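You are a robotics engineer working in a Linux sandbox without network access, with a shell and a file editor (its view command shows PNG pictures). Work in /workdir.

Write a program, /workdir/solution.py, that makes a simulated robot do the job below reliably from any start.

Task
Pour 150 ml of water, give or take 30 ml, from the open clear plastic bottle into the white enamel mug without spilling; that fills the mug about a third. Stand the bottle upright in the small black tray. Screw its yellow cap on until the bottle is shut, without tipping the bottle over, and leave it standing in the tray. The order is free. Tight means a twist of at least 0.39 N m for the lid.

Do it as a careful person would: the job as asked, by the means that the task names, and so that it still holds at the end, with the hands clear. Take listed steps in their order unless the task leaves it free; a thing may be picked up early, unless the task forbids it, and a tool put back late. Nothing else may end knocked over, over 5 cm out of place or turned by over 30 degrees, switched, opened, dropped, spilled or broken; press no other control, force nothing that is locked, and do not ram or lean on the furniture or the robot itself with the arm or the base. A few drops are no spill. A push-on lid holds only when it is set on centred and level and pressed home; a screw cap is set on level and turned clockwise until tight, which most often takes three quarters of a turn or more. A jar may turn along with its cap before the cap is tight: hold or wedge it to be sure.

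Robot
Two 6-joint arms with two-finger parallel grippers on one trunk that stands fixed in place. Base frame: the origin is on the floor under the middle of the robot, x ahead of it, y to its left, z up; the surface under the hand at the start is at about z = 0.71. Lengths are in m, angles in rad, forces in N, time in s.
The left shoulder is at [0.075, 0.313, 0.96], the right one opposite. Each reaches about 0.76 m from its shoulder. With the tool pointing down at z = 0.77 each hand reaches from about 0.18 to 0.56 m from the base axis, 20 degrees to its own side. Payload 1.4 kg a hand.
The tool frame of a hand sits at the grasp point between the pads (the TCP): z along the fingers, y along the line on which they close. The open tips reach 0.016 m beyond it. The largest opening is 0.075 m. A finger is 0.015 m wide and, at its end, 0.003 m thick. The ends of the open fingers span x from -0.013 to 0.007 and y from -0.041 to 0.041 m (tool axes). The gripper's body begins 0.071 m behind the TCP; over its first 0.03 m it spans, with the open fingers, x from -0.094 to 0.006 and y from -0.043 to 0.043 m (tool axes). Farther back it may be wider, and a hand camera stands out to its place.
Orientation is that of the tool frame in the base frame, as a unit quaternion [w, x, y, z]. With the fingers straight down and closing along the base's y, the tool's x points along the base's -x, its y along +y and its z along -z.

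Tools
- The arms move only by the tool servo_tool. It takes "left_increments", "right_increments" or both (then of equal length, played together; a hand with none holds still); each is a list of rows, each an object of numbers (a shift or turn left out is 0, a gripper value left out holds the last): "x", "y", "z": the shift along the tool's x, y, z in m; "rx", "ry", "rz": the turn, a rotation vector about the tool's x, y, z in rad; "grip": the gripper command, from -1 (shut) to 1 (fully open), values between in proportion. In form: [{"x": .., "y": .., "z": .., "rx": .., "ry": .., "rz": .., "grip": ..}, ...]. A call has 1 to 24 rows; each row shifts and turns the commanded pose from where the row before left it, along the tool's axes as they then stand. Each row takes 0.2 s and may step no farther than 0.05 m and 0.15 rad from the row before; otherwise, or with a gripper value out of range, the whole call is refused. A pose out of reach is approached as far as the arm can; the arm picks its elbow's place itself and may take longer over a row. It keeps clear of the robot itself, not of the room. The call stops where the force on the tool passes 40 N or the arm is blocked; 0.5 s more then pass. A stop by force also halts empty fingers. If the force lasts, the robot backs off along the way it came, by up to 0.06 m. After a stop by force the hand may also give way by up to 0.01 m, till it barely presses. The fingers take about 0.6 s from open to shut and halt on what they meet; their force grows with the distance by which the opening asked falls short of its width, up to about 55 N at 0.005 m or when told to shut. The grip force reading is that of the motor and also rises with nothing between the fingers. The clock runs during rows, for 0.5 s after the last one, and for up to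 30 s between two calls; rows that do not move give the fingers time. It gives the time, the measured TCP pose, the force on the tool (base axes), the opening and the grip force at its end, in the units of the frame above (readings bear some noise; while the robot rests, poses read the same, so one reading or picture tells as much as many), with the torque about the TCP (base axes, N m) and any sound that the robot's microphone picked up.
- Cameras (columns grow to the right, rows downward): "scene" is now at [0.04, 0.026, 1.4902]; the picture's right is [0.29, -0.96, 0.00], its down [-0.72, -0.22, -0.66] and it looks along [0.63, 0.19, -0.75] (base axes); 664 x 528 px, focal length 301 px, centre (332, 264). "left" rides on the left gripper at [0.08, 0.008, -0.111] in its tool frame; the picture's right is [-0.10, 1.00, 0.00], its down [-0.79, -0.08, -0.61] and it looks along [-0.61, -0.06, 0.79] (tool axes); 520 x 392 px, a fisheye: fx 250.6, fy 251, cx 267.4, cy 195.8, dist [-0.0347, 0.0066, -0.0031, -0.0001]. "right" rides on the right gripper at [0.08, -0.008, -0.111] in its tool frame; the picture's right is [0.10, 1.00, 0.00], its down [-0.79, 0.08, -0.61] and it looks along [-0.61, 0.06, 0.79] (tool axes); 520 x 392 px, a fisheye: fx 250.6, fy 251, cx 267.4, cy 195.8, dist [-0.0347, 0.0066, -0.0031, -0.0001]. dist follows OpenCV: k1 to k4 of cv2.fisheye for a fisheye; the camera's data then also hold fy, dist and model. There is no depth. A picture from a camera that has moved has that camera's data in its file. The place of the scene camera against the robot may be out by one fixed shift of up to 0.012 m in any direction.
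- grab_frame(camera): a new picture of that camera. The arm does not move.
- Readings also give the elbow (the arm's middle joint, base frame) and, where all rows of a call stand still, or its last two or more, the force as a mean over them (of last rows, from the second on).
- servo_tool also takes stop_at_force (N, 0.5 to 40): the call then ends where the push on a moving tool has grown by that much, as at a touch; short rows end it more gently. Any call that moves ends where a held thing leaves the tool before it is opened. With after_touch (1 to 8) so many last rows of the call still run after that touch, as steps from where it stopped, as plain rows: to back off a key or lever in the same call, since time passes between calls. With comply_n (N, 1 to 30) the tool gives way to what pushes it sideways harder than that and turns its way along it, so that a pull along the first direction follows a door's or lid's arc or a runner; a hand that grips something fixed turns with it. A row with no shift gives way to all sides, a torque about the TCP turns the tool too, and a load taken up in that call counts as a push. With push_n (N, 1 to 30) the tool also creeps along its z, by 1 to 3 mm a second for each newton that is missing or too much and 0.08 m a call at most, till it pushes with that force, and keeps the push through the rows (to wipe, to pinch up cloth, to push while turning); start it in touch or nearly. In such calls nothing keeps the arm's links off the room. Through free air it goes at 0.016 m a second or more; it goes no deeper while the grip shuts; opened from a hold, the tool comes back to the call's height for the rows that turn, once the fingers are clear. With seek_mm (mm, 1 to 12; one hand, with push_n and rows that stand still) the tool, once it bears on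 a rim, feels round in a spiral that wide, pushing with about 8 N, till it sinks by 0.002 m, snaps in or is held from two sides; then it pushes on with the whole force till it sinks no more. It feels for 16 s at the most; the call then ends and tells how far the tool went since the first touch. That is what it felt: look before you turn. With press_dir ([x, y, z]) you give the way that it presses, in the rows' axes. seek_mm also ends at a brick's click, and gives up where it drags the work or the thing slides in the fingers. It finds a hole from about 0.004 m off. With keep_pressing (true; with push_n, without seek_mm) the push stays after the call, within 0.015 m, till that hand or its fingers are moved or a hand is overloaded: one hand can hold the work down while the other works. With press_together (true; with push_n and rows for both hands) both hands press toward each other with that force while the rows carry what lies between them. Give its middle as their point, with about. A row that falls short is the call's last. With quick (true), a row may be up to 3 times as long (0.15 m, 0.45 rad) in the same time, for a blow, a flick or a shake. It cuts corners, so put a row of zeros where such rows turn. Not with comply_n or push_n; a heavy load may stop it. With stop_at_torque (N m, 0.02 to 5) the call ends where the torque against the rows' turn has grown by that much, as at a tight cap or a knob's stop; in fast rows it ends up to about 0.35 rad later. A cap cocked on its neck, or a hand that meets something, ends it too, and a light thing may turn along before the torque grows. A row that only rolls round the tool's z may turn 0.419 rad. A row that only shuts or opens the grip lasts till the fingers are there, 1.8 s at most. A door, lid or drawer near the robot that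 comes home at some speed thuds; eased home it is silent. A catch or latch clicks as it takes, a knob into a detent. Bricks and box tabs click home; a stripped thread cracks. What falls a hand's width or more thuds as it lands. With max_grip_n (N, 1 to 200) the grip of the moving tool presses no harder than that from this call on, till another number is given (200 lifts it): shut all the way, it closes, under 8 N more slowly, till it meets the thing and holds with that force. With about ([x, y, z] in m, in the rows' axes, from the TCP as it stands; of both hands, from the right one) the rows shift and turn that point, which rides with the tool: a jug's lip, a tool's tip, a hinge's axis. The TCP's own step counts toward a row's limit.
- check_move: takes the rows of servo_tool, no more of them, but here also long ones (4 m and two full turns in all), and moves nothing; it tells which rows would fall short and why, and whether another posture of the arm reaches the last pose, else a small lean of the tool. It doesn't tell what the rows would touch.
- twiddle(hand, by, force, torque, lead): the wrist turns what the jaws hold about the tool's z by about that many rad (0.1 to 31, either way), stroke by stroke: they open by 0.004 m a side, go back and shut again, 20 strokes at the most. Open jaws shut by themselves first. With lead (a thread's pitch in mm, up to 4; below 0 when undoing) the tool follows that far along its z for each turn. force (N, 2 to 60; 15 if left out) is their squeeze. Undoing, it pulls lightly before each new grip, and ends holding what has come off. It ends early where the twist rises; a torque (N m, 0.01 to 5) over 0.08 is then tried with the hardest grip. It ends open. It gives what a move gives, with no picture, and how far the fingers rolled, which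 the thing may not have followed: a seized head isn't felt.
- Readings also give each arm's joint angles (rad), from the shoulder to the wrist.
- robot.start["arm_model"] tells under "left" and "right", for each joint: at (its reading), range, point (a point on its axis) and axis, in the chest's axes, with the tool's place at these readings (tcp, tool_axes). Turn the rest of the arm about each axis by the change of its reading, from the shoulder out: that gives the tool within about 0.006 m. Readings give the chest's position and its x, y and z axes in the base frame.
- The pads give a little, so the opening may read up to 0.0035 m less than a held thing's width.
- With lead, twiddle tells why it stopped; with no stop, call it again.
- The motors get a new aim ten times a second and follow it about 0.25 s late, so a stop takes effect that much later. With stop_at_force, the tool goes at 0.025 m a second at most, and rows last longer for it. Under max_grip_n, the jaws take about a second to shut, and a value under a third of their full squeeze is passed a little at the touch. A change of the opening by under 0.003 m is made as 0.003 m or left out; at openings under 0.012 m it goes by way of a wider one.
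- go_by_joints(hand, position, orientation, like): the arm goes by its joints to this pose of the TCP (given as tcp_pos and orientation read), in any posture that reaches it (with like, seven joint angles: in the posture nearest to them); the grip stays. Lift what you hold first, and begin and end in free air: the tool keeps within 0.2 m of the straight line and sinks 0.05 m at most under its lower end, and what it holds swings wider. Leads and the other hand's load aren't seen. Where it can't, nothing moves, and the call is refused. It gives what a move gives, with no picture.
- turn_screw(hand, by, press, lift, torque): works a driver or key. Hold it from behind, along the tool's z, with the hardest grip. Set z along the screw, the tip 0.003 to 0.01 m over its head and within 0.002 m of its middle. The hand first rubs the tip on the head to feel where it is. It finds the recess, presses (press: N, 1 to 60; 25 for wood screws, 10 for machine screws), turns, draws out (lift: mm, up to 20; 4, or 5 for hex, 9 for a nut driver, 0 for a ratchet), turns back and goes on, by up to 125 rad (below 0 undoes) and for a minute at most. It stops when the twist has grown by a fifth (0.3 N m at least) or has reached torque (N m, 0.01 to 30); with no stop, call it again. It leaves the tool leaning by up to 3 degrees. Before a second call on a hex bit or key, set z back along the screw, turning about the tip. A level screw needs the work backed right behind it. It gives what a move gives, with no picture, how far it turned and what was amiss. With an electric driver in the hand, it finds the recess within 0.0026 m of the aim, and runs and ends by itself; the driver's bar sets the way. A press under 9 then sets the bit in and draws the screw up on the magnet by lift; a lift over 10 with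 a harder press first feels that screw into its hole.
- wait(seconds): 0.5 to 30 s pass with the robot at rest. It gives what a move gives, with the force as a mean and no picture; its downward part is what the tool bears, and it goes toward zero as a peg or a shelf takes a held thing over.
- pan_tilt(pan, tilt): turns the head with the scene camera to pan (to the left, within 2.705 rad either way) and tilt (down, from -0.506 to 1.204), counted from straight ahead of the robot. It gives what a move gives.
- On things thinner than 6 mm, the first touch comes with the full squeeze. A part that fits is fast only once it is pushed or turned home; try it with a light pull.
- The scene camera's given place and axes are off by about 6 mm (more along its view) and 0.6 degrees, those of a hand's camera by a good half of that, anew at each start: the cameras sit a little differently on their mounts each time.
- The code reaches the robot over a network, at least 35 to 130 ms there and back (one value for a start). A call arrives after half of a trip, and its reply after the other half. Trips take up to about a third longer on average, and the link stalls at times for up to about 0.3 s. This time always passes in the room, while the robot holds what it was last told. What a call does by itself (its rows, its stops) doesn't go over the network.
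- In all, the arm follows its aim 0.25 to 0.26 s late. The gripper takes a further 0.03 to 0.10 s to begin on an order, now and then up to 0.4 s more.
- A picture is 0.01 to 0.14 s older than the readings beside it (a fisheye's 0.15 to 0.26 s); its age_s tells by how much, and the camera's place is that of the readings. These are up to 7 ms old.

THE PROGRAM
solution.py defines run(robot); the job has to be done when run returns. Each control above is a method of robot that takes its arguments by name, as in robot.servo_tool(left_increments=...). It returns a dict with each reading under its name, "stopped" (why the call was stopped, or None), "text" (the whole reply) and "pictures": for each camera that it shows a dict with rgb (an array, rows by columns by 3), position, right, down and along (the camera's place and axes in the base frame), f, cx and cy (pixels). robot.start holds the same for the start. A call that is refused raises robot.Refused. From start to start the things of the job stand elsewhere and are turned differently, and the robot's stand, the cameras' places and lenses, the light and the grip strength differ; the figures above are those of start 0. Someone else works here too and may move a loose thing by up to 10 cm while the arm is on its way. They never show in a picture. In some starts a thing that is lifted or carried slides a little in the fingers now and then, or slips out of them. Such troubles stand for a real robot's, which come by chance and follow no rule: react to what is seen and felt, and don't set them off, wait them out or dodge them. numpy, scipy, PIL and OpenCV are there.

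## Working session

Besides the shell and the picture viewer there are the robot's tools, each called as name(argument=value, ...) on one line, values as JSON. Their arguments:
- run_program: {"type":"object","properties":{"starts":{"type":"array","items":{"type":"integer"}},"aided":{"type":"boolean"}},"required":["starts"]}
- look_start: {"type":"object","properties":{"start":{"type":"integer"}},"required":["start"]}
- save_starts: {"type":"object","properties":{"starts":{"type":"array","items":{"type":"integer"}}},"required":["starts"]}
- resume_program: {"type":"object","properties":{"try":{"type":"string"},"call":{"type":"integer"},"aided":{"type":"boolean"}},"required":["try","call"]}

Start 0 reads:
time_s: 0.0
left_tcp_pos: [0.236, 0.4862, 1.0301]
left_orientation: [-0.003, -0.002, 1.0, 0.005]
left_ft_force: [0.4, -0.2, 0.4]
left_wrist_torque: [0.0, 0.03, 0.0]
left_gripper_width: 0.075
left_gripper_force: 0.1
left_joint angles: [-0.696, 0.075, 0.0, 1.55, 1.513, 1.583, -0.693]
left_elbow: [0.09, 0.325, 1.2231]
right_tcp_pos: [0.3979, -0.3003, 0.8844]
right_orientation: [0.001, -0.004, 1.0, -0.003]
right_ft_force: [0.6, 0.3, 0.6]
right_wrist_torque: [0.0, -0.01, -0.01]
right_gripper_width: 0.075
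right_gripper_force: 0.0
right_joint angles: [0.003, 0.468, 0.0, 1.627, 1.044, 1.578, -0.005]
right_elbow: [0.199, -0.2989, 1.1962]
chest position: [-0.0001, 0.0001, 0.9601]
chest axes: [[1.0, 0.0, 0.0], [0.0, 1.0, 0.0], [0.0, 0.0, 1.0]]
head pan, tilt: [0.293, 0.852]
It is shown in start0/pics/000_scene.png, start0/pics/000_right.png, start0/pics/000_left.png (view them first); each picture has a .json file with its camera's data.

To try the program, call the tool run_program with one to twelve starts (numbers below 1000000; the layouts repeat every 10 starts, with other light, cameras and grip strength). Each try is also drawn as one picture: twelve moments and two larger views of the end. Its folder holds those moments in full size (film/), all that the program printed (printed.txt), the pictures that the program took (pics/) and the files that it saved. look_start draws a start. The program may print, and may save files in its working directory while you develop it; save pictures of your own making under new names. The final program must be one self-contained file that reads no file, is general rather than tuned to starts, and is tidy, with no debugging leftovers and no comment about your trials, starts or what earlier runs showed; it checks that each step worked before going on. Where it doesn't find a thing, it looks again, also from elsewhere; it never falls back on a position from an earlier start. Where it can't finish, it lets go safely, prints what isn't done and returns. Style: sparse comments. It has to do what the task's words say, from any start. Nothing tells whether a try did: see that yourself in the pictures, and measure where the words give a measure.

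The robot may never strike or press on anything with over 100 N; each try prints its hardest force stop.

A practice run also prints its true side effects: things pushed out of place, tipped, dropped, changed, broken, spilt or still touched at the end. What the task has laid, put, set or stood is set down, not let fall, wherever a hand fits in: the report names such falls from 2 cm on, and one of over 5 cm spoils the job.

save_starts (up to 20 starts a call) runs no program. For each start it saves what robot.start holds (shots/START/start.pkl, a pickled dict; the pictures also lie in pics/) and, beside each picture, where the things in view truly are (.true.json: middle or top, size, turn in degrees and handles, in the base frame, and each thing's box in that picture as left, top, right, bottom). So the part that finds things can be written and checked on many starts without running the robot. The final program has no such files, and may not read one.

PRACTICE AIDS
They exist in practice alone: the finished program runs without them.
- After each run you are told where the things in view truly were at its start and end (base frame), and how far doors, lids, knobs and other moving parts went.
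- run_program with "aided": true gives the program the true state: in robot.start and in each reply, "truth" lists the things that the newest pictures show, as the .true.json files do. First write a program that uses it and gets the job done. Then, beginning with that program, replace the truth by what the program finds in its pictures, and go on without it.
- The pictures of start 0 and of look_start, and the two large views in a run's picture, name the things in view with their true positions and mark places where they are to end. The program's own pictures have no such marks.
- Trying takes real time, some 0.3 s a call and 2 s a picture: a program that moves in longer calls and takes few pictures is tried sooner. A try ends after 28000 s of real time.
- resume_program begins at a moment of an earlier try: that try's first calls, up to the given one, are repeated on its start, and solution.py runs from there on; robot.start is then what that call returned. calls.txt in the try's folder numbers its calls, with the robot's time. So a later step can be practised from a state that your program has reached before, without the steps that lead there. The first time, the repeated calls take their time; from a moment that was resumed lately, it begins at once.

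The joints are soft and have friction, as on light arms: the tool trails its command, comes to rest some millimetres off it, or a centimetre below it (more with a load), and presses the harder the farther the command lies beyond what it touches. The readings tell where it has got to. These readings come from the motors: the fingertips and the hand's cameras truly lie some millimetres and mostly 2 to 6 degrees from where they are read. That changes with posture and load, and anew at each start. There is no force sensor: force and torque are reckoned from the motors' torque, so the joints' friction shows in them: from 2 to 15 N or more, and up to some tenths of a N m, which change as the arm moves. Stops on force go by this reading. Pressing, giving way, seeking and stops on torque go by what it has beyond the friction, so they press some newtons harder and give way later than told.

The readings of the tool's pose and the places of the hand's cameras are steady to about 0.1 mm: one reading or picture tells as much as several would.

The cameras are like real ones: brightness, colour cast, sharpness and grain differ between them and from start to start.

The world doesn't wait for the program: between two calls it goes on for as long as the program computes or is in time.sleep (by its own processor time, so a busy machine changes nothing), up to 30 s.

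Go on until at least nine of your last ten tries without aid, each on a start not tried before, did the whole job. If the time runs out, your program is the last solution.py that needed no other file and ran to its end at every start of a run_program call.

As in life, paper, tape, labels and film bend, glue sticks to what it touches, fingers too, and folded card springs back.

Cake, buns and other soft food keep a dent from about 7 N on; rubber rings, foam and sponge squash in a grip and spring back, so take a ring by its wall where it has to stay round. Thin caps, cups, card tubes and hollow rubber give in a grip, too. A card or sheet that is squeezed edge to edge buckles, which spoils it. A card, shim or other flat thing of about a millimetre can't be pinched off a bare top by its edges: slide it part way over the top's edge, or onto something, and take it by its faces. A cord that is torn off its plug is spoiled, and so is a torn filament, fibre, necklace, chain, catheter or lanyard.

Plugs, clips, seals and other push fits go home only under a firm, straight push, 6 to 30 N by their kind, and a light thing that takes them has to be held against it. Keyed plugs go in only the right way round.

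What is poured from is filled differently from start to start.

```bash
cd /workdir; ls -laR . | head -50; cat start0/pics/*.json; nproc; free -g; python3 -c "import cv2, numpy, scipy; print(cv2.__version__, numpy.__version__, scipy.__version__)"; pip list 2>/dev/null
```

```text
.:
total 16
drwxr-xr-x  4 agent agent 4096 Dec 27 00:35 .
drwxr-xr-x 22 root  root  4096 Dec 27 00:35 ..
drwxr-xr-x  2 agent agent 4096 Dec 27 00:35 pics
drwxr-xr-x  3 agent agent 4096 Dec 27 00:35 start0

./pics:
total 8
drwxr-xr-x 2 agent agent 4096 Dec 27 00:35 .
drwxr-xr-x 4 agent agent 4096 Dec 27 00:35 ..

./start0:
total 12
drwxr-xr-x 3 agent agent 4096 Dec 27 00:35 .
drwxr-xr-x 4 agent agent 4096 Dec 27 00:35 ..
drwxr-xr-x 2 agent agent 4096 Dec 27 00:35 pics

./start0/pics:
total 1124
drwxr-xr-x 2 agent agent   4096 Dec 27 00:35 .
drwxr-xr-x 3 agent agent   4096 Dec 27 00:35 ..
-rw-r--r-- 1 agent agent    277 Jan  1  1970 000_left.json
-rw-r--r-- 1 agent agent 290456 Jan  1  1970 000_left.png
-rw-r--r-- 1 agent agent    276 Jan  1  1970 000_right.json
-rw-r--r-- 1 agent agent 334973 Jan  1  1970 000_right.png
-rw-r--r-- 1 agent agent    194 Jan  1  1970 000_scene.json
-rw-r--r-- 1 agent agent 502966 Jan  1  1970 000_scene.png
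{"position": [0.1562, 0.4929, 1.1414], "right": [0.0946, 0.9954, 0.0107], "down": [0.7899, -0.0816, 0.6077], "along": [0.6058, -0.0491, -0.7941], "f": 250.6, "cx": 267.4, "cy": 195.8, "fy": 251.0, "dist": [-0.0347, 0.0066, -0.0031, -0.0001], "model": "fisheye", "age_s": 0.214}{"position": [0.3171, -0.3081, 0.995], "right": [-0.1062, 0.9944, -0.0071], "down": [0.7845, 0.0882, 0.6139], "along": [0.611, 0.0597, -0.7894], "f": 250.6, "cx": 267.4, "cy": 195.8, "fy": 251.0, "dist": [-0.0347, 0.0066, -0.0031, -0.0001], "model": "fisheye", "age_s": 0.178}{"position": [0.04, 0.026, 1.4902], "right": [0.2896, -0.9572, 0.0], "down": [-0.7207, -0.218, -0.6581], "along": [0.6299, 0.1906, -0.7529], "f": 300.9, "cx": 332.0, "cy": 264.0, "age_s": 0.027}2
               total        used        free      shared  buff/cache   available
Mem:               3           0           3           0           0           3
Swap:              0           0           0
4.12.0 2.3.5 1.16.1
```

View /workdir/start0/pics/000_scene.png

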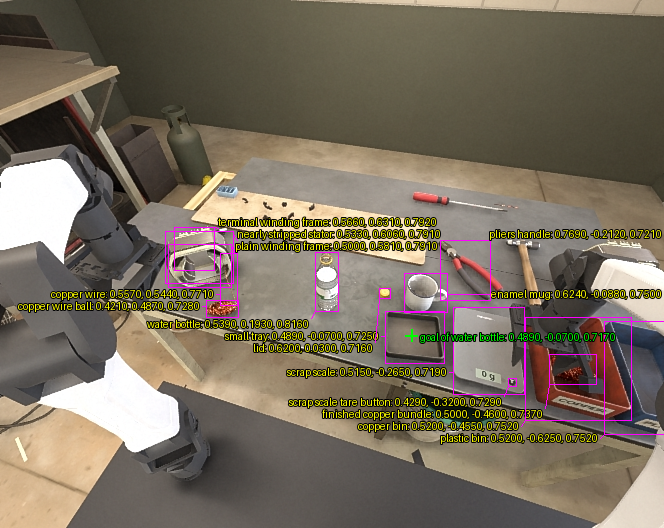

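View /workdir/start0/pics/000_right.png

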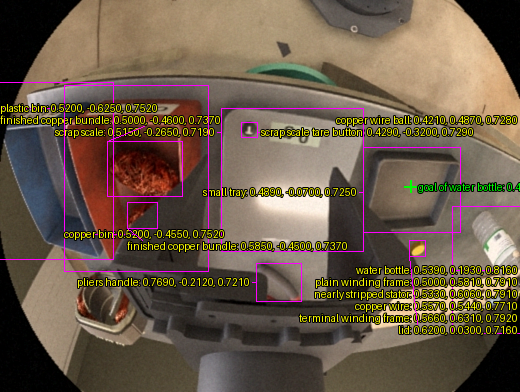

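View /workdir/start0/pics/000_left.png

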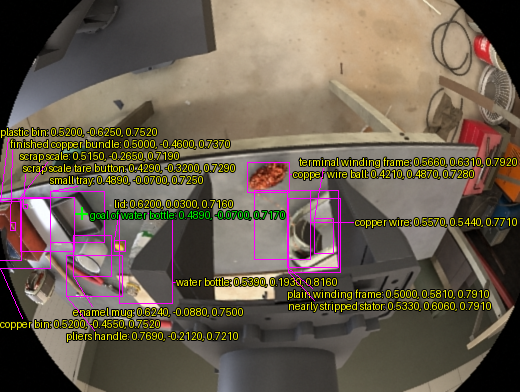

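save_starts(starts=[0,1,2,3,4,5,6,7,8,9,10,11,12,13,14,15,16,17,18,19])

```text
shots/0: start.pkl, pics/000_scene.true.json, pics/000_right.true.json, pics/000_left.true.json
shots/1: start.pkl, pics/000_scene.true.json, pics/000_right.true.json, pics/000_left.true.json
shots/2: start.pkl, pics/000_scene.true.json, pics/000_right.true.json, pics/000_left.true.json
shots/3: start.pkl, pics/000_scene.true.json, pics/000_right.true.json, pics/000_left.true.json
shots/4: start.pkl, pics/000_scene.true.json, pics/000_right.true.json, pics/000_left.true.json
shots/5: start.pkl, pics/000_scene.true.json, pics/000_right.true.json, pics/000_left.true.json
shots/6: start.pkl, pics/000_scene.true.json, pics/000_right.true.json, pics/000_left.true.json
shots/7: start.pkl, pics/000_scene.true.json, pics/000_right.true.json, pics/000_left.true.json
shots/8: start.pkl, pics/000_scene.true.json, pics/000_right.true.json, pics/000_left.true.json
shots/9: start.pkl, pics/000_scene.true.json, pics/000_right.true.json, pics/000_left.true.json
shots/10: start.pkl, pics/000_scene.true.json, pics/000_right.true.json, pics/000_left.true.json
shots/11: start.pkl, pics/000_scene.true.json, pics/000_right.true.json, pics/000_left.true.json
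shots/12: start.pkl, pics/000_scene.true.json, pics/000_right.true.json, pics/000_left.true.json
shots/13: start.pkl, pics/000_scene.true.json, pics/000_right.true.json, pics/000_left.true.json
shots/14: start.pkl, pics/000_scene.true.json, pics/000_right.true.json, pics/000_left.true.json
shots/15: start.pkl, pics/000_scene.true.json, pics/000_right.true.json, pics/000_left.true.json
shots/16: start.pkl, pics/000_scene.true.json, pics/000_right.true.json, pics/000_left.true.json
shots/17: start.pkl, pics/000_scene.true.json, pics/000_right.true.json, pics/000_left.true.json
shots/18: start.pkl, pics/000_scene.true.json, pics/000_right.true.json, pics/000_left.true.json
shots/19: start.pkl, pics/000_scene.true.json, pics/000_right.true.json, pics/000_left.true.json
```

```bash
cd /workdir; ls -R shots/0; cat shots/0/pics/000_scene.true.json; python3 -c "
import pickle
d=pickle.load(open('shots/0/start.pkl','rb'))
for k,v in d.items():
    if k=='pictures':
        for c,p in v.items(): print(c,{a:(b if a!='rgb' else b.shape) for a,b in p.items()})
    else: print(k,':',repr(v))
"
```

```text
shots/0:
pics
start.pkl

shots/0/pics:
000_left.json
000_left.png
000_left.true.json
000_right.json
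000_right.png
000_right.true.json
000_scene.json
000_scene.png
000_scene.true.json
{"time_s": 0.0, "things": [{"name": "water bottle", "centre": [0.539, 0.193, 0.816], "size": [0.064, 0.064, 0.213], "yaw": -158.0, "tilt": 0, "foot_top_z": [0.71, 0.923], "box": [315, 252, 338, 311]}, {"name": "enamel mug", "centre": [0.624, -0.088, 0.75], "size": [0.118, 0.086, 0.08], "yaw": -89.0, "tilt": 0, "foot_top_z": [0.71, 0.79], "handles": [[0.626, -0.145, 0.761]], "box": [404, 273, 447, 312]}, {"name": "small tray", "centre": [0.489, -0.07, 0.725], "size": [0.15, 0.13, 0.03], "yaw": 99.0, "tilt": 0, "foot_top_z": [0.71, 0.74], "box": [385, 311, 444, 363]}, {"name": "scrap scale tare button", "centre": [0.429, -0.32, 0.729], "handles": [[0.429, -0.32, 0.731]], "moves": "slides", "axis": [0.0, 0.0, -1.0], "now": -0.0, "shut_open": [0.0, 0.002], "box": [508, 378, 516, 386]}, {"name": "scrap scale", "centre": [0.515, -0.265, 0.719], "size": [0.17, 0.22, 0.018], "yaw": -90.0, "tilt": 0, "foot_top_z": [0.71, 0.728], "box": [453, 307, 524, 394]}, {"name": "finished copper bundle", "centre": [0.5, -0.46, 0.737], "size": [0.101, 0.05, 0.046], "yaw": -105.0, "tilt": 0, "foot_top_z": [0.714, 0.76], "box": [549, 354, 596, 384]}, {"name": "copper bin", "centre": [0.52, -0.455, 0.752], "size": [0.15, 0.235, 0.085], "yaw": -90.0, "tilt": 0, "foot_top_z": [0.71, 0.795], "box": [525, 317, 631, 420]}, {"name": "finished copper bundle", "centre": [0.585, -0.45, 0.737], "size": [0.101, 0.05, 0.046], "yaw": -80.0, "tilt": 0, "foot_top_z": [0.714, 0.76]}, {"name": "copper wire ball", "centre": [0.421, 0.487, 0.728], "size": [0.083, 0.043, 0.035], "yaw": -62.0, "tilt": 0, "foot_top_z": [0.71, 0.745], "box": [206, 300, 238, 317]}, {"name": "plain winding frame", "centre": [0.5, 0.581, 0.791], "size": [0.169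, 0.03, 0.149], "yaw": -53.0, "tilt": 0, "foot_top_z": [0.716, 0.865], "box": [168, 244, 231, 287]}, {"name": "plastic bin", "centre": [0.52, -0.625, 0.752], "size": [0.15, 0.235, 0.085], "yaw": -90.0, "tilt": 0, "foot_top_z": [0.71, 0.795], "box": [604, 321, 664, 434]}, {"name": "nearly stripped stator", "centre": [0.533, 0.606, 0.791], "size": [0.182, 0.052, 0.161], "yaw": -53.0, "tilt": 0, "foot_top_z": [0.71, 0.871], "box": [165, 231, 233, 283]}, {"name": "pliers handle", "centre": [0.769, -0.212, 0.721], "moves": "turns", "axis": [0.0, 0.0, -1.0], "pivot": [0.855, -0.165, 0.71], "now": 0.0, "shut_open": [0.0, 32.0], "box": [440, 240, 490, 300]}, {"name": "copper wire", "centre": [0.557, 0.544, 0.771], "corners": [[0.61, 0.581, 0.784], [0.609, 0.584, 0.785], [0.445, 0.45, 0.727], [0.445, 0.45, 0.727]], "top_z": 0.811, "box": [220, 253, 237, 305]}, {"name": "terminal winding frame", "centre": [0.566, 0.631, 0.792], "size": [0.169, 0.03, 0.152], "yaw": -53.0, "tilt": 0, "foot_top_z": [0.716, 0.868], "box": [174, 227, 214, 270]}, {"name": "lid", "centre": [0.62, 0.03, 0.716], "size": [0.032, 0.032, 0.013], "yaw": -90.0, "tilt": 0, "foot_top_z": [0.71, 0.723], "box": [379, 288, 390, 298]}]}stopped : None
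text : 'time_s: 0.0\nleft_tcp_pos: [0.236, 0.4862, 1.0301]\nleft_orientation: [-0.003, -0.002, 1.0, 0.005]\nleft_ft_force: [0.4, -0.2, 0.4]\nleft_wrist_torque: [0.0, 0.03, 0.0]\nleft_gripper_width: 0.075\nleft_gripper_force: 0.1\nleft_joint angles: [-0.696, 0.075, 0.0, 1.55, 1.513, 1.583, -0.693]\nleft_elbow: [0.09, 0.325, 1.2231]\nright_tcp_pos: [0.3979, -0.3003, 0.8844]\nright_orientation: [0.001, -0.004, 1.0, -0.003]\nright_ft_force: [0.6, 0.3, 0.6]\nright_wrist_torque: [0.0, -0.01, -0.01]\nright_gripper_width: 0.075\nright_gripper_force: 0.0\nright_joint angles: [0.003, 0.468, 0.0, 1.627, 1.044, 1.578, -0.005]\nright_elbow: [0.199, -0.2989, 1.1962]\nchest position: [-0.0001, 0.0001, 0.9601]\nchest axes: [[1.0, 0.0, 0.0], [0.0, 1.0, 0.0], [0.0, 0.0, 1.0]]\nhead pan, tilt: [0.293, 0.852]'
time_s : 0.0
left_tcp_pos : [0.236, 0.4862, 1.0301]
left_orientation : [-0.003, -0.002, 1.0, 0.005]
left_ft_force : [0.4, -0.2, 0.4]
left_wrist_torque : [0.0, 0.03, 0.0]
left_gripper_width : 0.075
left_gripper_force : 0.1
left_joint angles : [-0.696, 0.075, 0.0, 1.55, 1.513, 1.583, -0.693]
left_elbow : [0.09, 0.325, 1.2231]
right_tcp_pos : [0.3979, -0.3003, 0.8844]
right_orientation : [0.001, -0.004, 1.0, -0.003]
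right_ft_force : [0.6, 0.3, 0.6]
right_wrist_torque : [0.0, -0.01, -0.01]
right_gripper_width : 0.075
right_gripper_force : 0.0
right_joint angles : [0.003, 0.468, 0.0, 1.627, 1.044, 1.578, -0.005]
right_elbow : [0.199, -0.2989, 1.1962]
chest position : [-0.0001, 0.0001, 0.9601]
chest axes : [[1.0, 0.0, 0.0], [0.0, 1.0, 0.0], [0.0, 0.0, 1.0]]
head pan, tilt : [0.293, 0.852]
scene {'position': array([0.04  , 0.026 , 1.4902]), 'right': array([ 0.2896, -0.9572,  0.    ]), 'down': array([-0.7207, -0.218 , -0.6581]), 'along': array([ 0.6299,  0.1906, -0.7529]), 'f': 300.9, 'cx': 332.0, 'cy': 264.0, 'age_s': 0.027, 'rgb': (528, 664, 3)}
right {'position': array([ 0.3171, -0.3081,  0.995 ]), 'right': array([-0.1062,  0.9944, -0.0071]), 'down': array([0.7845, 0.0882, 0.6139]), 'along': array([ 0.611 ,  0.0597, -0.7894]), 'f': 250.6, 'cx': 267.4, 'cy': 195.8, 'fy': 251.0, 'dist': array([-0.0347,  0.0066, -0.0031, -0.0001]), 'model': 'fisheye', 'age_s': 0.178, 'rgb': (392, 520, 3)}
left {'position': array([0.1562, 0.4929, 1.1414]), 'right': array([0.0946, 0.9954, 0.0107]), 'down': array([ 0.7899, -0.0816,  0.6077]), 'along': array([ 0.6058, -0.0491, -0.7941]), 'f': 250.6, 'cx': 267.4, 'cy': 195.8, 'fy': 251.0, 'dist': array([-0.0347,  0.0066, -0.0031, -0.0001]), 'model': 'fisheye', 'age_s': 0.214, 'rgb': (392, 520, 3)}
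arm_model : {'left': {'at': [-0.69621, 0.0747, 0.0, 1.54985, 1.5139, 1.58232, -0.69272], 'range': [[-2.58309, 3.01942], [-1.53589, 2.05949], [0.0, 0.0], [0.03491, 3.05433], [-1.53589, 1.53589], [0.03491, 3.10669], [-2.05949, 2.05949]], 'point': [[0.06, 0.3, -0.0409], [0.0754, 0.3128, 0.0], [0.0754, 0.3128, 0.0], [0.0905, 0.3254, 0.2633], [0.2807, 0.4844, 0.31], [0.3111, 0.5099, 0.2361], [0.2807, 0.485, 0.2007]], 'axis': [[0.0, 0.0, -1.0], [-0.6413, 0.7673, 0.0], [0.0, 0.0, 0.0], [-0.6413, 0.7673, 0.0], [-0.6413, 0.7673, 0.0], [0.7673, 0.6413, 0.0031], [0.005, -0.0108, 0.9999]], 'slides': [False, False, False, False, False, False, False], 'tcp': [0.236, 0.4862, 0.07], 'tool_axes': [[-1.0, -0.0035, 0.005], [-0.0035, 0.9999, 0.0108], [-0.005, 0.0108, -0.9999]]}, 'right': {'at': [0.00384, 0.4681, 0.0, 1.62734, 1.04371, 1.57813, -0.00541], 'range': [[-2.58309, 3.01942], [-1.53589, 2.05949], [0.0, 0.0], [0.03491, 3.05433], [-1.53589, 1.53589], [0.03491, 3.10669], [-2.05949, 2.05949]], 'point': [[0.06, -0.3, -0.0409], [0.08, -0.2999, 0.0], [0.08, -0.2999, 0.0], [0.1991, -0.2994, 0.2356], [0.4412, -0.2985, 0.1648], [0.4809, -0.2984, 0.0909], [0.4415, -0.2988, 0.0555]], 'axis': [[0.0, 0.0, 1.0], [-0.0039, 1.0, 0.0], [0.0, 0.0, 0.0], [-0.0039, 1.0, 0.0], [-0.0039, 1.0, 0.0], [-1.0, -0.0039, -0.0024], [0.0024, -0.0074, -1.0]], 'slides': [False, False, False, False, False, False, False], 'tcp': [0.3978, -0.3002, -0.0756], 'tool_axes': [[-1.0, -0.0093, -0.0024], [-0.0093, 0.9999, -0.0074], [0.0024, -0.0074, -1.0]]}}
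```

```bash
cd /workdir; mkdir -p dev; python3 -c "
import pickle, cv2, numpy as np
ims=[]
for i in range(12):
    d=pickle.load(open(f'shots/{i}/start.pkl','rb'))
    im=d['pictures']['scene']['rgb'][:,:,::-1].copy()
    cv2.putText(im,str(i),(10,30),0,1,(0,255,255),2)
    ims.append(im)
for k in range(2):
    cv2.imwrite(f'dev/m{k}.png',np.vstack([np.hstack(ims[6*k:6*k+3]),np.hstack(ims[6*k+3:6*k+6])]))
"
```

```text
(no output)
```

View /workdir/dev/m0.png

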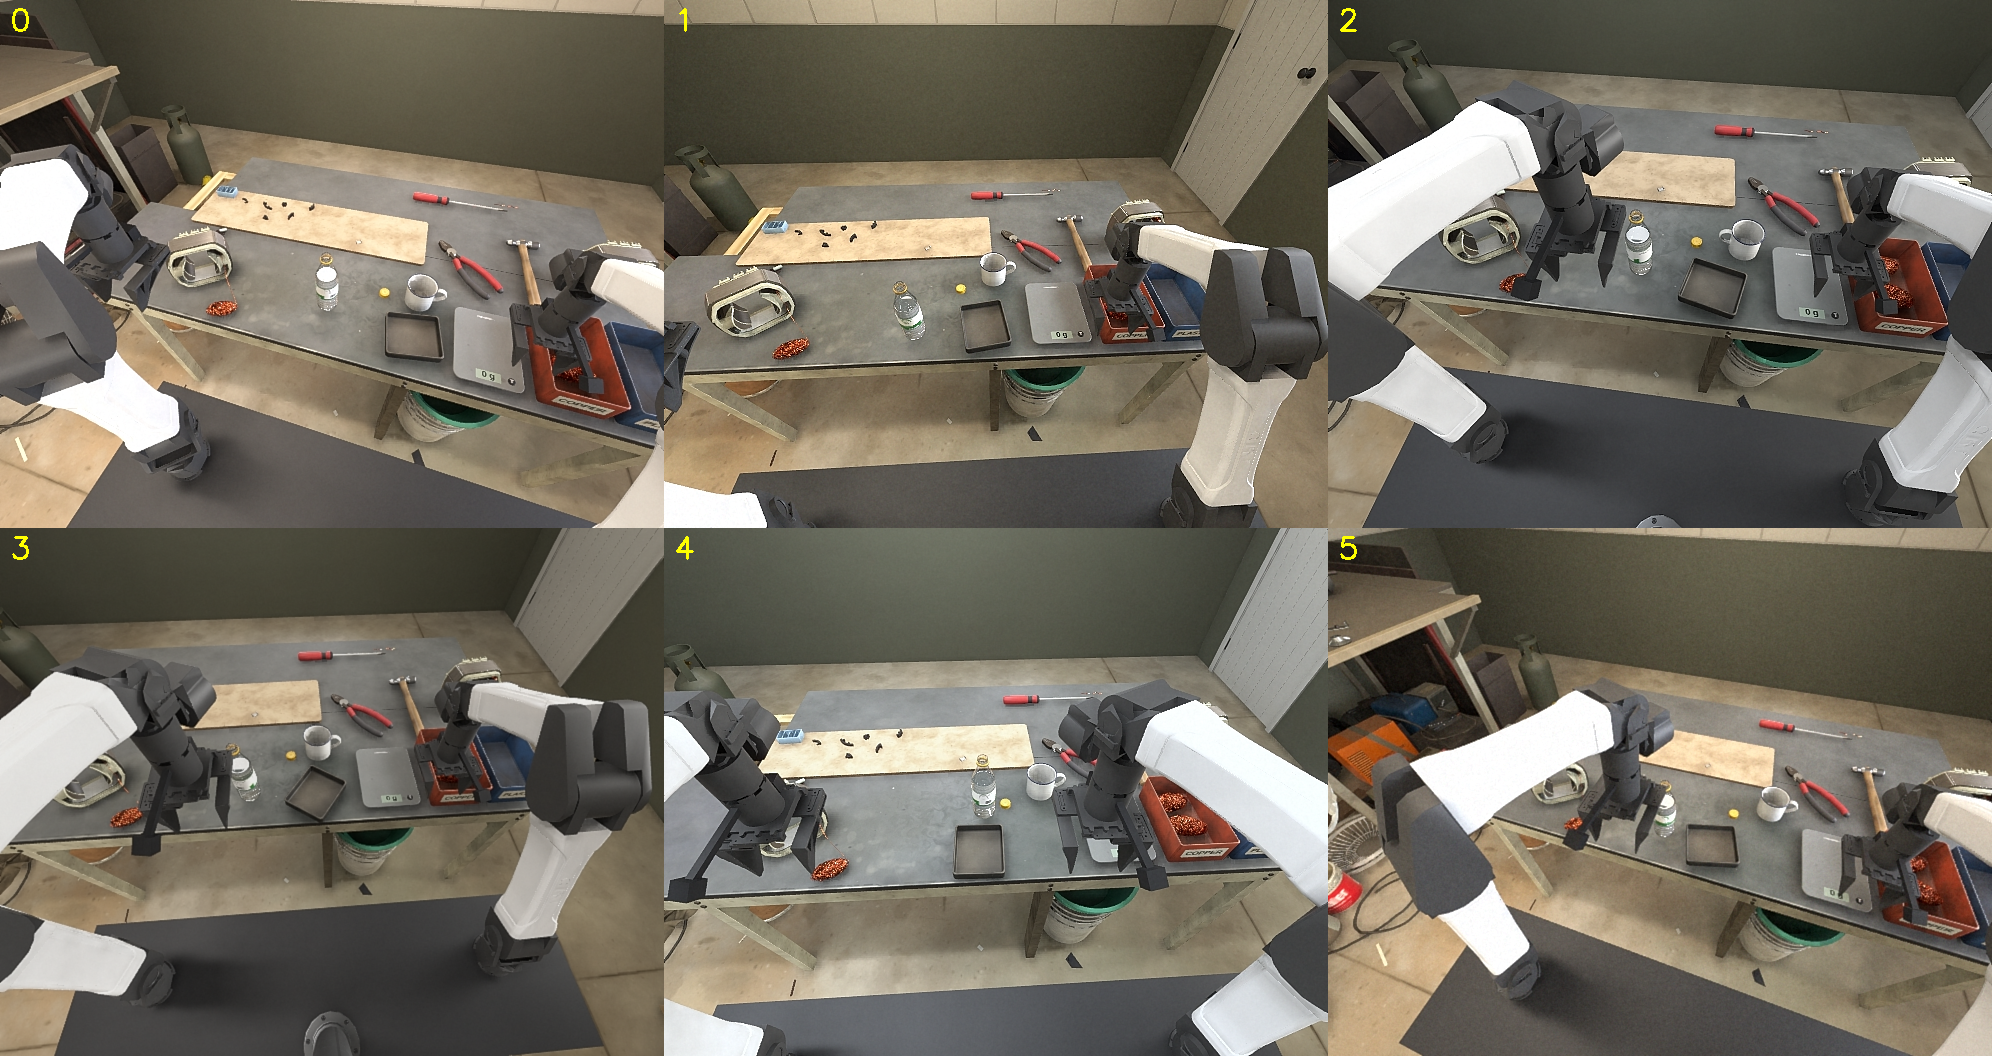

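View /workdir/dev/m1.png

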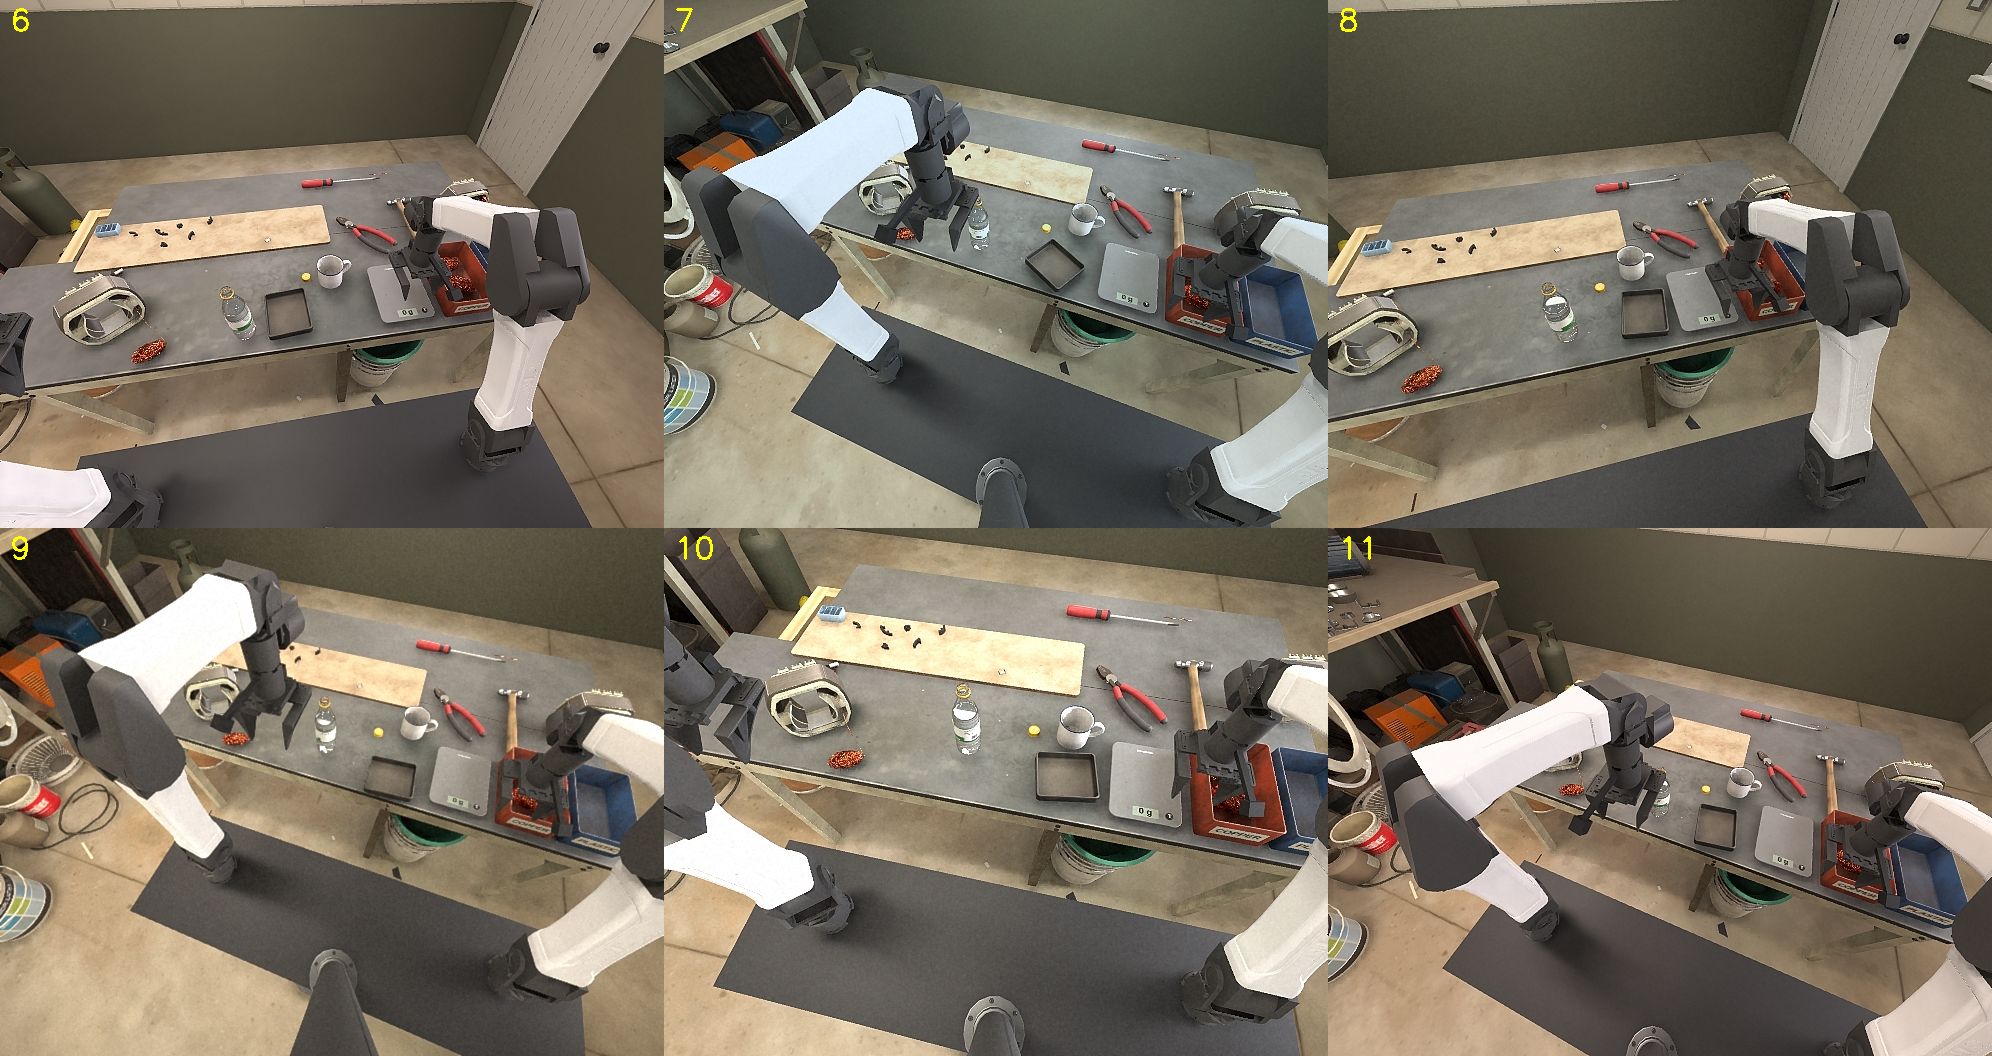

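```bash
cd /workdir; python3 -c "
import pickle, json
for i in range(20):
    d=pickle.load(open(f'shots/{i}/start.pkl','rb'))
    t=json.load(open(f'shots/{i}/pics/000_scene.true.json'))['things']
    print(i,d['left_tcp_pos'],d['right_tcp_pos'],d['head pan, tilt'],d['chest position'],d['pictures']['scene']['position'],d['pictures']['scene']['f'])
    for o in t:
        if o['name'] in ('water bottle','enamel mug','small tray','lid','scrap scale'):
            print('    ',o['name'],o['centre'],o['size'],o['yaw'],o['foot_top_z'],o.get('handles',''))
"
```

```text
0 [0.236, 0.4862, 1.0301] [0.3979, -0.3003, 0.8844] [0.293, 0.852] [-0.0001, 0.0001, 0.9601] [0.04   0.026  1.4902] 300.9
     water bottle [0.539, 0.193, 0.816] [0.064, 0.064, 0.213] -158.0 [0.71, 0.923] 
     enamel mug [0.624, -0.088, 0.75] [0.118, 0.086, 0.08] -89.0 [0.71, 0.79] [[0.626, -0.145, 0.761]]
     small tray [0.489, -0.07, 0.725] [0.15, 0.13, 0.03] 99.0 [0.71, 0.74] 
     scrap scale [0.515, -0.265, 0.719] [0.17, 0.22, 0.018] -90.0 [0.71, 0.728] 
     lid [0.62, 0.03, 0.716] [0.032, 0.032, 0.013] -90.0 [0.71, 0.723] 
1 [0.222, 0.4923, 1.0324] [0.3978, -0.2976, 0.8843] [-0.038, 0.817] [0.0001, -0.0001, 0.9601] [ 0.046  -0.0035  1.4935] 297.8
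     water bottle [0.521, 0.209, 0.816] [0.064, 0.064, 0.213] -91.0 [0.71, 0.923] 
     enamel mug [0.72, -0.045, 0.75] [0.118, 0.086, 0.08] -90.0 [0.71, 0.79] [[0.72, -0.102, 0.761]]
     small tray [0.523, 0.005, 0.725] [0.15, 0.13, 0.03] 9.0 [0.71, 0.74] 
     scrap scale [0.565, -0.215, 0.719] [0.17, 0.22, 0.018] -90.0 [0.71, 0.728] 
2 [0.2862, 0.1699, 1.0326] [0.397, -0.3026, 0.8846] [0.122, 0.974] [0.0002, 0.0002, 0.9599] [0.0346 0.0099 1.4798] 329.5
     water bottle [0.524, 0.126, 0.816] [0.064, 0.064, 0.213] 86.0 [0.71, 0.923] 
     enamel mug [0.618, -0.137, 0.75] [0.118, 0.086, 0.08] 88.0 [0.71, 0.79] [[0.62, -0.08, 0.761]]
     small tray [0.473, -0.071, 0.725] [0.15, 0.13, 0.03] -105.0 [0.71, 0.74] 
     scrap scale [0.515, -0.315, 0.719] [0.17, 0.22, 0.018] -90.0 [0.71, 0.728] 
     lid [0.62, -0.02, 0.716] [0.032, 0.032, 0.013] -90.0 [0.71, 0.723] 
3 [0.2713, 0.1925, 1.0342] [0.3971, -0.3002, 0.8844] [-0.087, 0.986] [0.0001, -0.0002, 0.9601] [ 0.0341 -0.0069  1.4789] 298.2
     water bottle [0.538, 0.203, 0.816] [0.064, 0.064, 0.213] 133.0 [0.71, 0.923] 
     enamel mug [0.687, -0.024, 0.75] [0.118, 0.086, 0.08] -93.0 [0.71, 0.79] [[0.684, -0.081, 0.761]]
     small tray [0.516, 0.005, 0.725] [0.15, 0.13, 0.03] -34.0 [0.71, 0.74] 
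     scrap scale [0.565, -0.215, 0.719] [0.17, 0.22, 0.018] -90.0 [0.71, 0.728] 
4 [0.3054, 0.3001, 1.0332] [0.2854, -0.1714, 1.0332] [-0.047, 0.845] [-0.0, -0.0, 0.9601] [ 0.0443 -0.0043  1.491 ] 332.8
     water bottle [0.651, -0.007, 0.816] [0.064, 0.064, 0.213] 175.0 [0.71, 0.923] 
     enamel mug [0.72, -0.195, 0.75] [0.118, 0.086, 0.08] -90.0 [0.71, 0.79] [[0.72, -0.252, 0.761]]
     small tray [0.507, 0.011, 0.725] [0.15, 0.13, 0.03] -1.0 [0.71, 0.74] 
5 [0.2851, 0.1819, 1.0337] [0.3984, -0.2973, 0.8843] [0.321, 0.85] [0.0, -0.0, 0.9599] [0.0393 0.0284 1.4905] 292.4
     water bottle [0.547, 0.179, 0.816] [0.064, 0.064, 0.213] -58.0 [0.71, 0.923] 
     enamel mug [0.72, -0.145, 0.75] [0.118, 0.086, 0.08] -90.0 [0.71, 0.79] [[0.72, -0.202, 0.761]]
     small tray [0.527, 0.026, 0.725] [0.15, 0.13, 0.03] -75.0 [0.71, 0.74] 
     scrap scale [0.565, -0.315, 0.719] [0.17, 0.22, 0.018] -90.0 [0.71, 0.728] 
     lid [0.67, -0.02, 0.716] [0.032, 0.032, 0.013] -90.0 [0.71, 0.723] 
6 [0.2319, 0.4855, 1.0326] [0.3973, -0.3024, 0.8847] [-0.147, 0.869] [0.0001, -0.0001, 0.9601] [ 0.0419 -0.013   1.4888] 280.3
     water bottle [0.453, 0.178, 0.816] [0.064, 0.064, 0.213] -29.0 [0.71, 0.923] 
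     enamel mug [0.607, -0.116, 0.75] [0.118, 0.086, 0.08] -77.0 [0.71, 0.79] [[0.62, -0.171, 0.761]]
     small tray [0.486, 0.049, 0.725] [0.15, 0.13, 0.03] -175.0 [0.71, 0.74] 
     scrap scale [0.515, -0.315, 0.719] [0.17, 0.22, 0.018] -90.0 [0.71, 0.728] 
     lid [0.62, -0.02, 0.716] [0.032, 0.032, 0.013] -90.0 [0.71, 0.723] 
7 [0.295, 0.2613, 1.0336] [0.3974, -0.2973, 0.8843] [0.353, 1.018] [0.0001, -0.0, 0.9599] [0.0271 0.0268 1.4763] 265.5
     water bottle [0.533, 0.28, 0.816] [0.064, 0.064, 0.213] 174.0 [0.71, 0.923] 
     enamel mug [0.72, -0.045, 0.75] [0.118, 0.086, 0.08] -90.0 [0.71, 0.79] [[0.72, -0.102, 0.761]]
     small tray [0.525, 0.017, 0.725] [0.15, 0.13, 0.03] 59.0 [0.71, 0.74] 
     scrap scale [0.565, -0.215, 0.719] [0.17, 0.22, 0.018] -90.0 [0.71, 0.728] 
8 [0.2477, 0.4756, 1.031] [0.3986, -0.2972, 0.8847] [-0.222, 0.827] [-0.0001, 0.0002, 0.9601] [ 0.0432 -0.02    1.4925] 311.9
     water bottle [0.533, 0.135, 0.816] [0.064, 0.064, 0.213] -18.0 [0.71, 0.923] 
     enamel mug [0.72, -0.095, 0.75] [0.118, 0.086, 0.08] -90.0 [0.71, 0.79] [[0.72, -0.152, 0.761]]
     small tray [0.543, -0.087, 0.725] [0.15, 0.13, 0.03] -7.0 [0.71, 0.74] 
     scrap scale [0.565, -0.265, 0.719] [0.17, 0.22, 0.018] -90.0 [0.71, 0.728] 
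9 [0.3059, 0.2552, 1.0338] [0.3975, -0.2998, 0.8847] [0.335, 1.082] [0.0, -0.0, 0.9599] [0.0227 0.024  1.4715] 271.3
     water bottle [0.555, 0.235, 0.816] [0.064, 0.064, 0.213] 69.0 [0.71, 0.923] 
     enamel mug [0.72, -0.045, 0.75] [0.118, 0.086, 0.08] -90.0 [0.71, 0.79] [[0.72, -0.102, 0.761]]
     small tray [0.495, -0.004, 0.725] [0.15, 0.13, 0.03] 94.0 [0.71, 0.74] 
     scrap scale [0.565, -0.215, 0.719] [0.17, 0.22, 0.018] -90.0 [0.71, 0.728] 
10 [0.2336, 0.4843, 1.0322] [0.3982, -0.3004, 0.8848] [0.211, 1.084] [0.0002, 0.0002, 0.96] [0.025  0.0153 1.4714] 341.1
     water bottle [0.539, 0.193, 0.816] [0.064, 0.064, 0.213] -158.0 [0.71, 0.923] 
     enamel mug [0.624, -0.088, 0.75] [0.118, 0.086, 0.08] -89.0 [0.71, 0.79] [[0.626, -0.145, 0.761]]
     small tray [0.489, -0.07, 0.725] [0.15, 0.13, 0.03] 99.0 [0.71, 0.74] 
     scrap scale [0.515, -0.265, 0.719] [0.17, 0.22, 0.018] -90.0 [0.71, 0.728] 
     lid [0.62, 0.03, 0.716] [0.032, 0.032, 0.013] -90.0 [0.71, 0.723] 
11 [0.2685, 0.1996, 1.0336] [0.3977, -0.2978, 0.8844] [0.393, 0.908] [-0.0001, 0.0001, 0.9599] [0.0336 0.0331 1.4855] 258.3
     water bottle [0.521, 0.209, 0.816] [0.064, 0.064, 0.213] -91.0 [0.71, 0.923] 
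     enamel mug [0.72, -0.045, 0.75] [0.118, 0.086, 0.08] -90.0 [0.71, 0.79] [[0.72, -0.102, 0.761]]
     small tray [0.523, 0.005, 0.725] [0.15, 0.13, 0.03] 9.0 [0.71, 0.74] 
     scrap scale [0.565, -0.215, 0.719] [0.17, 0.22, 0.018] -90.0 [0.71, 0.728] 
12 [0.2545, 0.4695, 1.0303] [0.3975, -0.3001, 0.8846] [0.314, 1.04] [0.0002, 0.0001, 0.9599] [0.0264 0.0235 1.4746] 266.7
     water bottle [0.524, 0.126, 0.816] [0.064, 0.064, 0.213] 86.0 [0.71, 0.923] 
     enamel mug [0.618, -0.137, 0.75] [0.118, 0.086, 0.08] 88.0 [0.71, 0.79] [[0.62, -0.08, 0.761]]
     small tray [0.473, -0.071, 0.725] [0.15, 0.13, 0.03] -105.0 [0.71, 0.74] 
     scrap scale [0.515, -0.315, 0.719] [0.17, 0.22, 0.018] -90.0 [0.71, 0.728] 
     lid [0.62, -0.02, 0.716] [0.032, 0.032, 0.013] -90.0 [0.71, 0.723] 
13 [0.2681, 0.2008, 1.0338] [0.3971, -0.3003, 0.8844] [0.18, 0.956] [-0.0002, -0.0001, 0.9598] [0.0353 0.0147 1.4812] 269.6
     water bottle [0.538, 0.203, 0.816] [0.064, 0.064, 0.213] 133.0 [0.71, 0.923] 
     enamel mug [0.687, -0.024, 0.75] [0.118, 0.086, 0.08] -93.0 [0.71, 0.79] [[0.684, -0.081, 0.761]]
     small tray [0.516, 0.005, 0.725] [0.15, 0.13, 0.03] -34.0 [0.71, 0.74] 
     scrap scale [0.565, -0.215, 0.719] [0.17, 0.22, 0.018] -90.0 [0.71, 0.728] 
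14 [0.3056, 0.3001, 1.0331] [0.2497, -0.112, 1.0328] [0.112, 0.908] [-0.0001, 0.0, 0.96] [0.0396 0.0095 1.4855] 313.1
     water bottle [0.651, -0.007, 0.816] [0.064, 0.064, 0.213] 175.0 [0.71, 0.923] 
     enamel mug [0.72, -0.195, 0.75] [0.118, 0.086, 0.08] -90.0 [0.71, 0.79] [[0.72, -0.252, 0.761]]
     small tray [0.507, 0.011, 0.725] [0.15, 0.13, 0.03] -1.0 [0.71, 0.74] 
15 [0.2817, 0.1865, 1.034] [0.3992, -0.3007, 0.8844] [0.236, 0.942] [-0.0001, 0.0, 0.96] [0.0353 0.0196 1.4825] 249.5
     water bottle [0.547, 0.179, 0.816] [0.064, 0.064, 0.213] -58.0 [0.71, 0.923] 
     enamel mug [0.72, -0.145, 0.75] [0.118, 0.086, 0.08] -90.0 [0.71, 0.79] [[0.72, -0.202, 0.761]]
     small tray [0.527, 0.026, 0.725] [0.15, 0.13, 0.03] -75.0 [0.71, 0.74] 
     scrap scale [0.565, -0.315, 0.719] [0.17, 0.22, 0.018] -90.0 [0.71, 0.728] 
     lid [0.67, -0.02, 0.716] [0.032, 0.032, 0.013] -90.0 [0.71, 0.723] 
16 [0.2804, 0.1804, 1.0335] [0.3975, -0.2997, 0.8845] [0.246, 0.949] [0.0002, 0.0001, 0.9601] [0.0346 0.0203 1.4819] 321.4
     water bottle [0.453, 0.178, 0.816] [0.064, 0.064, 0.213] -29.0 [0.71, 0.923] 
     enamel mug [0.607, -0.116, 0.75] [0.118, 0.086, 0.08] -77.0 [0.71, 0.79] [[0.62, -0.171, 0.761]]
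     small tray [0.486, 0.049, 0.725] [0.15, 0.13, 0.03] -175.0 [0.71, 0.74] 
     scrap scale [0.515, -0.315, 0.719] [0.17, 0.22, 0.018] -90.0 [0.71, 0.728] 
     lid [0.62, -0.02, 0.716] [0.032, 0.032, 0.013] -90.0 [0.71, 0.723] 
17 [0.2929, 0.2646, 1.0336] [0.3974, -0.3006, 0.8841] [0.234, 1.096] [0.0001, 0.0001, 0.9599] [0.0237 0.0166 1.4705] 270.3
     water bottle [0.533, 0.28, 0.816] [0.064, 0.064, 0.213] 174.0 [0.71, 0.923] 
     enamel mug [0.72, -0.045, 0.75] [0.118, 0.086, 0.08] -90.0 [0.71, 0.79] [[0.72, -0.102, 0.761]]
     small tray [0.525, 0.017, 0.725] [0.15, 0.13, 0.03] 59.0 [0.71, 0.74] 
     scrap scale [0.565, -0.215, 0.719] [0.17, 0.22, 0.018] -90.0 [0.71, 0.728] 
18 [0.396, 0.2976, 0.8854] [0.3989, -0.2994, 0.8845] [-0.211, 0.791] [-0.0001, 0.0001, 0.9599] [ 0.0455 -0.0197  1.4959] 333.0
     water bottle [0.533, 0.135, 0.816] [0.064, 0.064, 0.213] -18.0 [0.71, 0.923] 
     enamel mug [0.72, -0.095, 0.75] [0.118, 0.086, 0.08] -90.0 [0.71, 0.79] [[0.72, -0.152, 0.761]]
     small tray [0.543, -0.087, 0.725] [0.15, 0.13, 0.03] -7.0 [0.71, 0.74] 
     scrap scale [0.565, -0.265, 0.719] [0.17, 0.22, 0.018] -90.0 [0.71, 0.728] 
     lid [0.67, 0.03, 0.716] [0.032, 0.032, 0.013] -90.0 [0.71, 0.723] 
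19 [0.3164, 0.2428, 1.0332] [0.3975, -0.2996, 0.8847] [0.068, 0.988] [-0.0001, -0.0, 0.96] [0.034  0.0054 1.4787] 296.8
     water bottle [0.555, 0.235, 0.816] [0.064, 0.064, 0.213] 69.0 [0.71, 0.923] 
     enamel mug [0.72, -0.045, 0.75] [0.118, 0.086, 0.08] -90.0 [0.71, 0.79] [[0.72, -0.102, 0.761]]
     small tray [0.495, -0.004, 0.725] [0.15, 0.13, 0.03] 94.0 [0.71, 0.74] 
     scrap scale [0.565, -0.215, 0.719] [0.17, 0.22, 0.018] -90.0 [0.71, 0.728] 
```

```bash
cd /workdir; python3 -c "
import pickle, cv2, numpy as np, json
ims=[]
for i in [0,1,2,4,6,8,10,12,14,16,18,19]:
    d=pickle.load(open(f'shots/{i}/start.pkl','rb'))
    t=json.load(open(f'shots/{i}/pics/000_scene.true.json'))['things']
    b=[o for o in t if o['name']=='water bottle'][0]['box']
    cx=(b[0]+b[2])//2; cy=(b[1]+b[3])//2
    im=d['pictures']['scene']['rgb'][cy-45:cy+45,cx-28:cx+28,::-1].copy()
    im=cv2.resize(im,None,fx=5.5,fy=5.5,interpolation=cv2.INTER_CUBIC)
    cv2.putText(im,str(i),(10,30),0,1,(0,255,255),2)
    ims.append(im)
cv2.imwrite(f'dev/m0.png',np.vstack([np.hstack(ims[:6]),np.hstack(ims[6:])]))
ims=[]
for i in [2,3,5,18]:
    d=pickle.load(open(f'shots/{i}/start.pkl','rb'))
    ims.append(cv2.resize(d['pictures']['left']['rgb'][:,:,::-1],None,fx=1.6,fy=1.6,interpolation=cv2.INTER_CUBIC))
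cv2.imwrite(f'dev/m1.png',np.vstack([np.hstack(ims[:2]),np.hstack(ims[2:])]))
"
```

```text
(no output)
```

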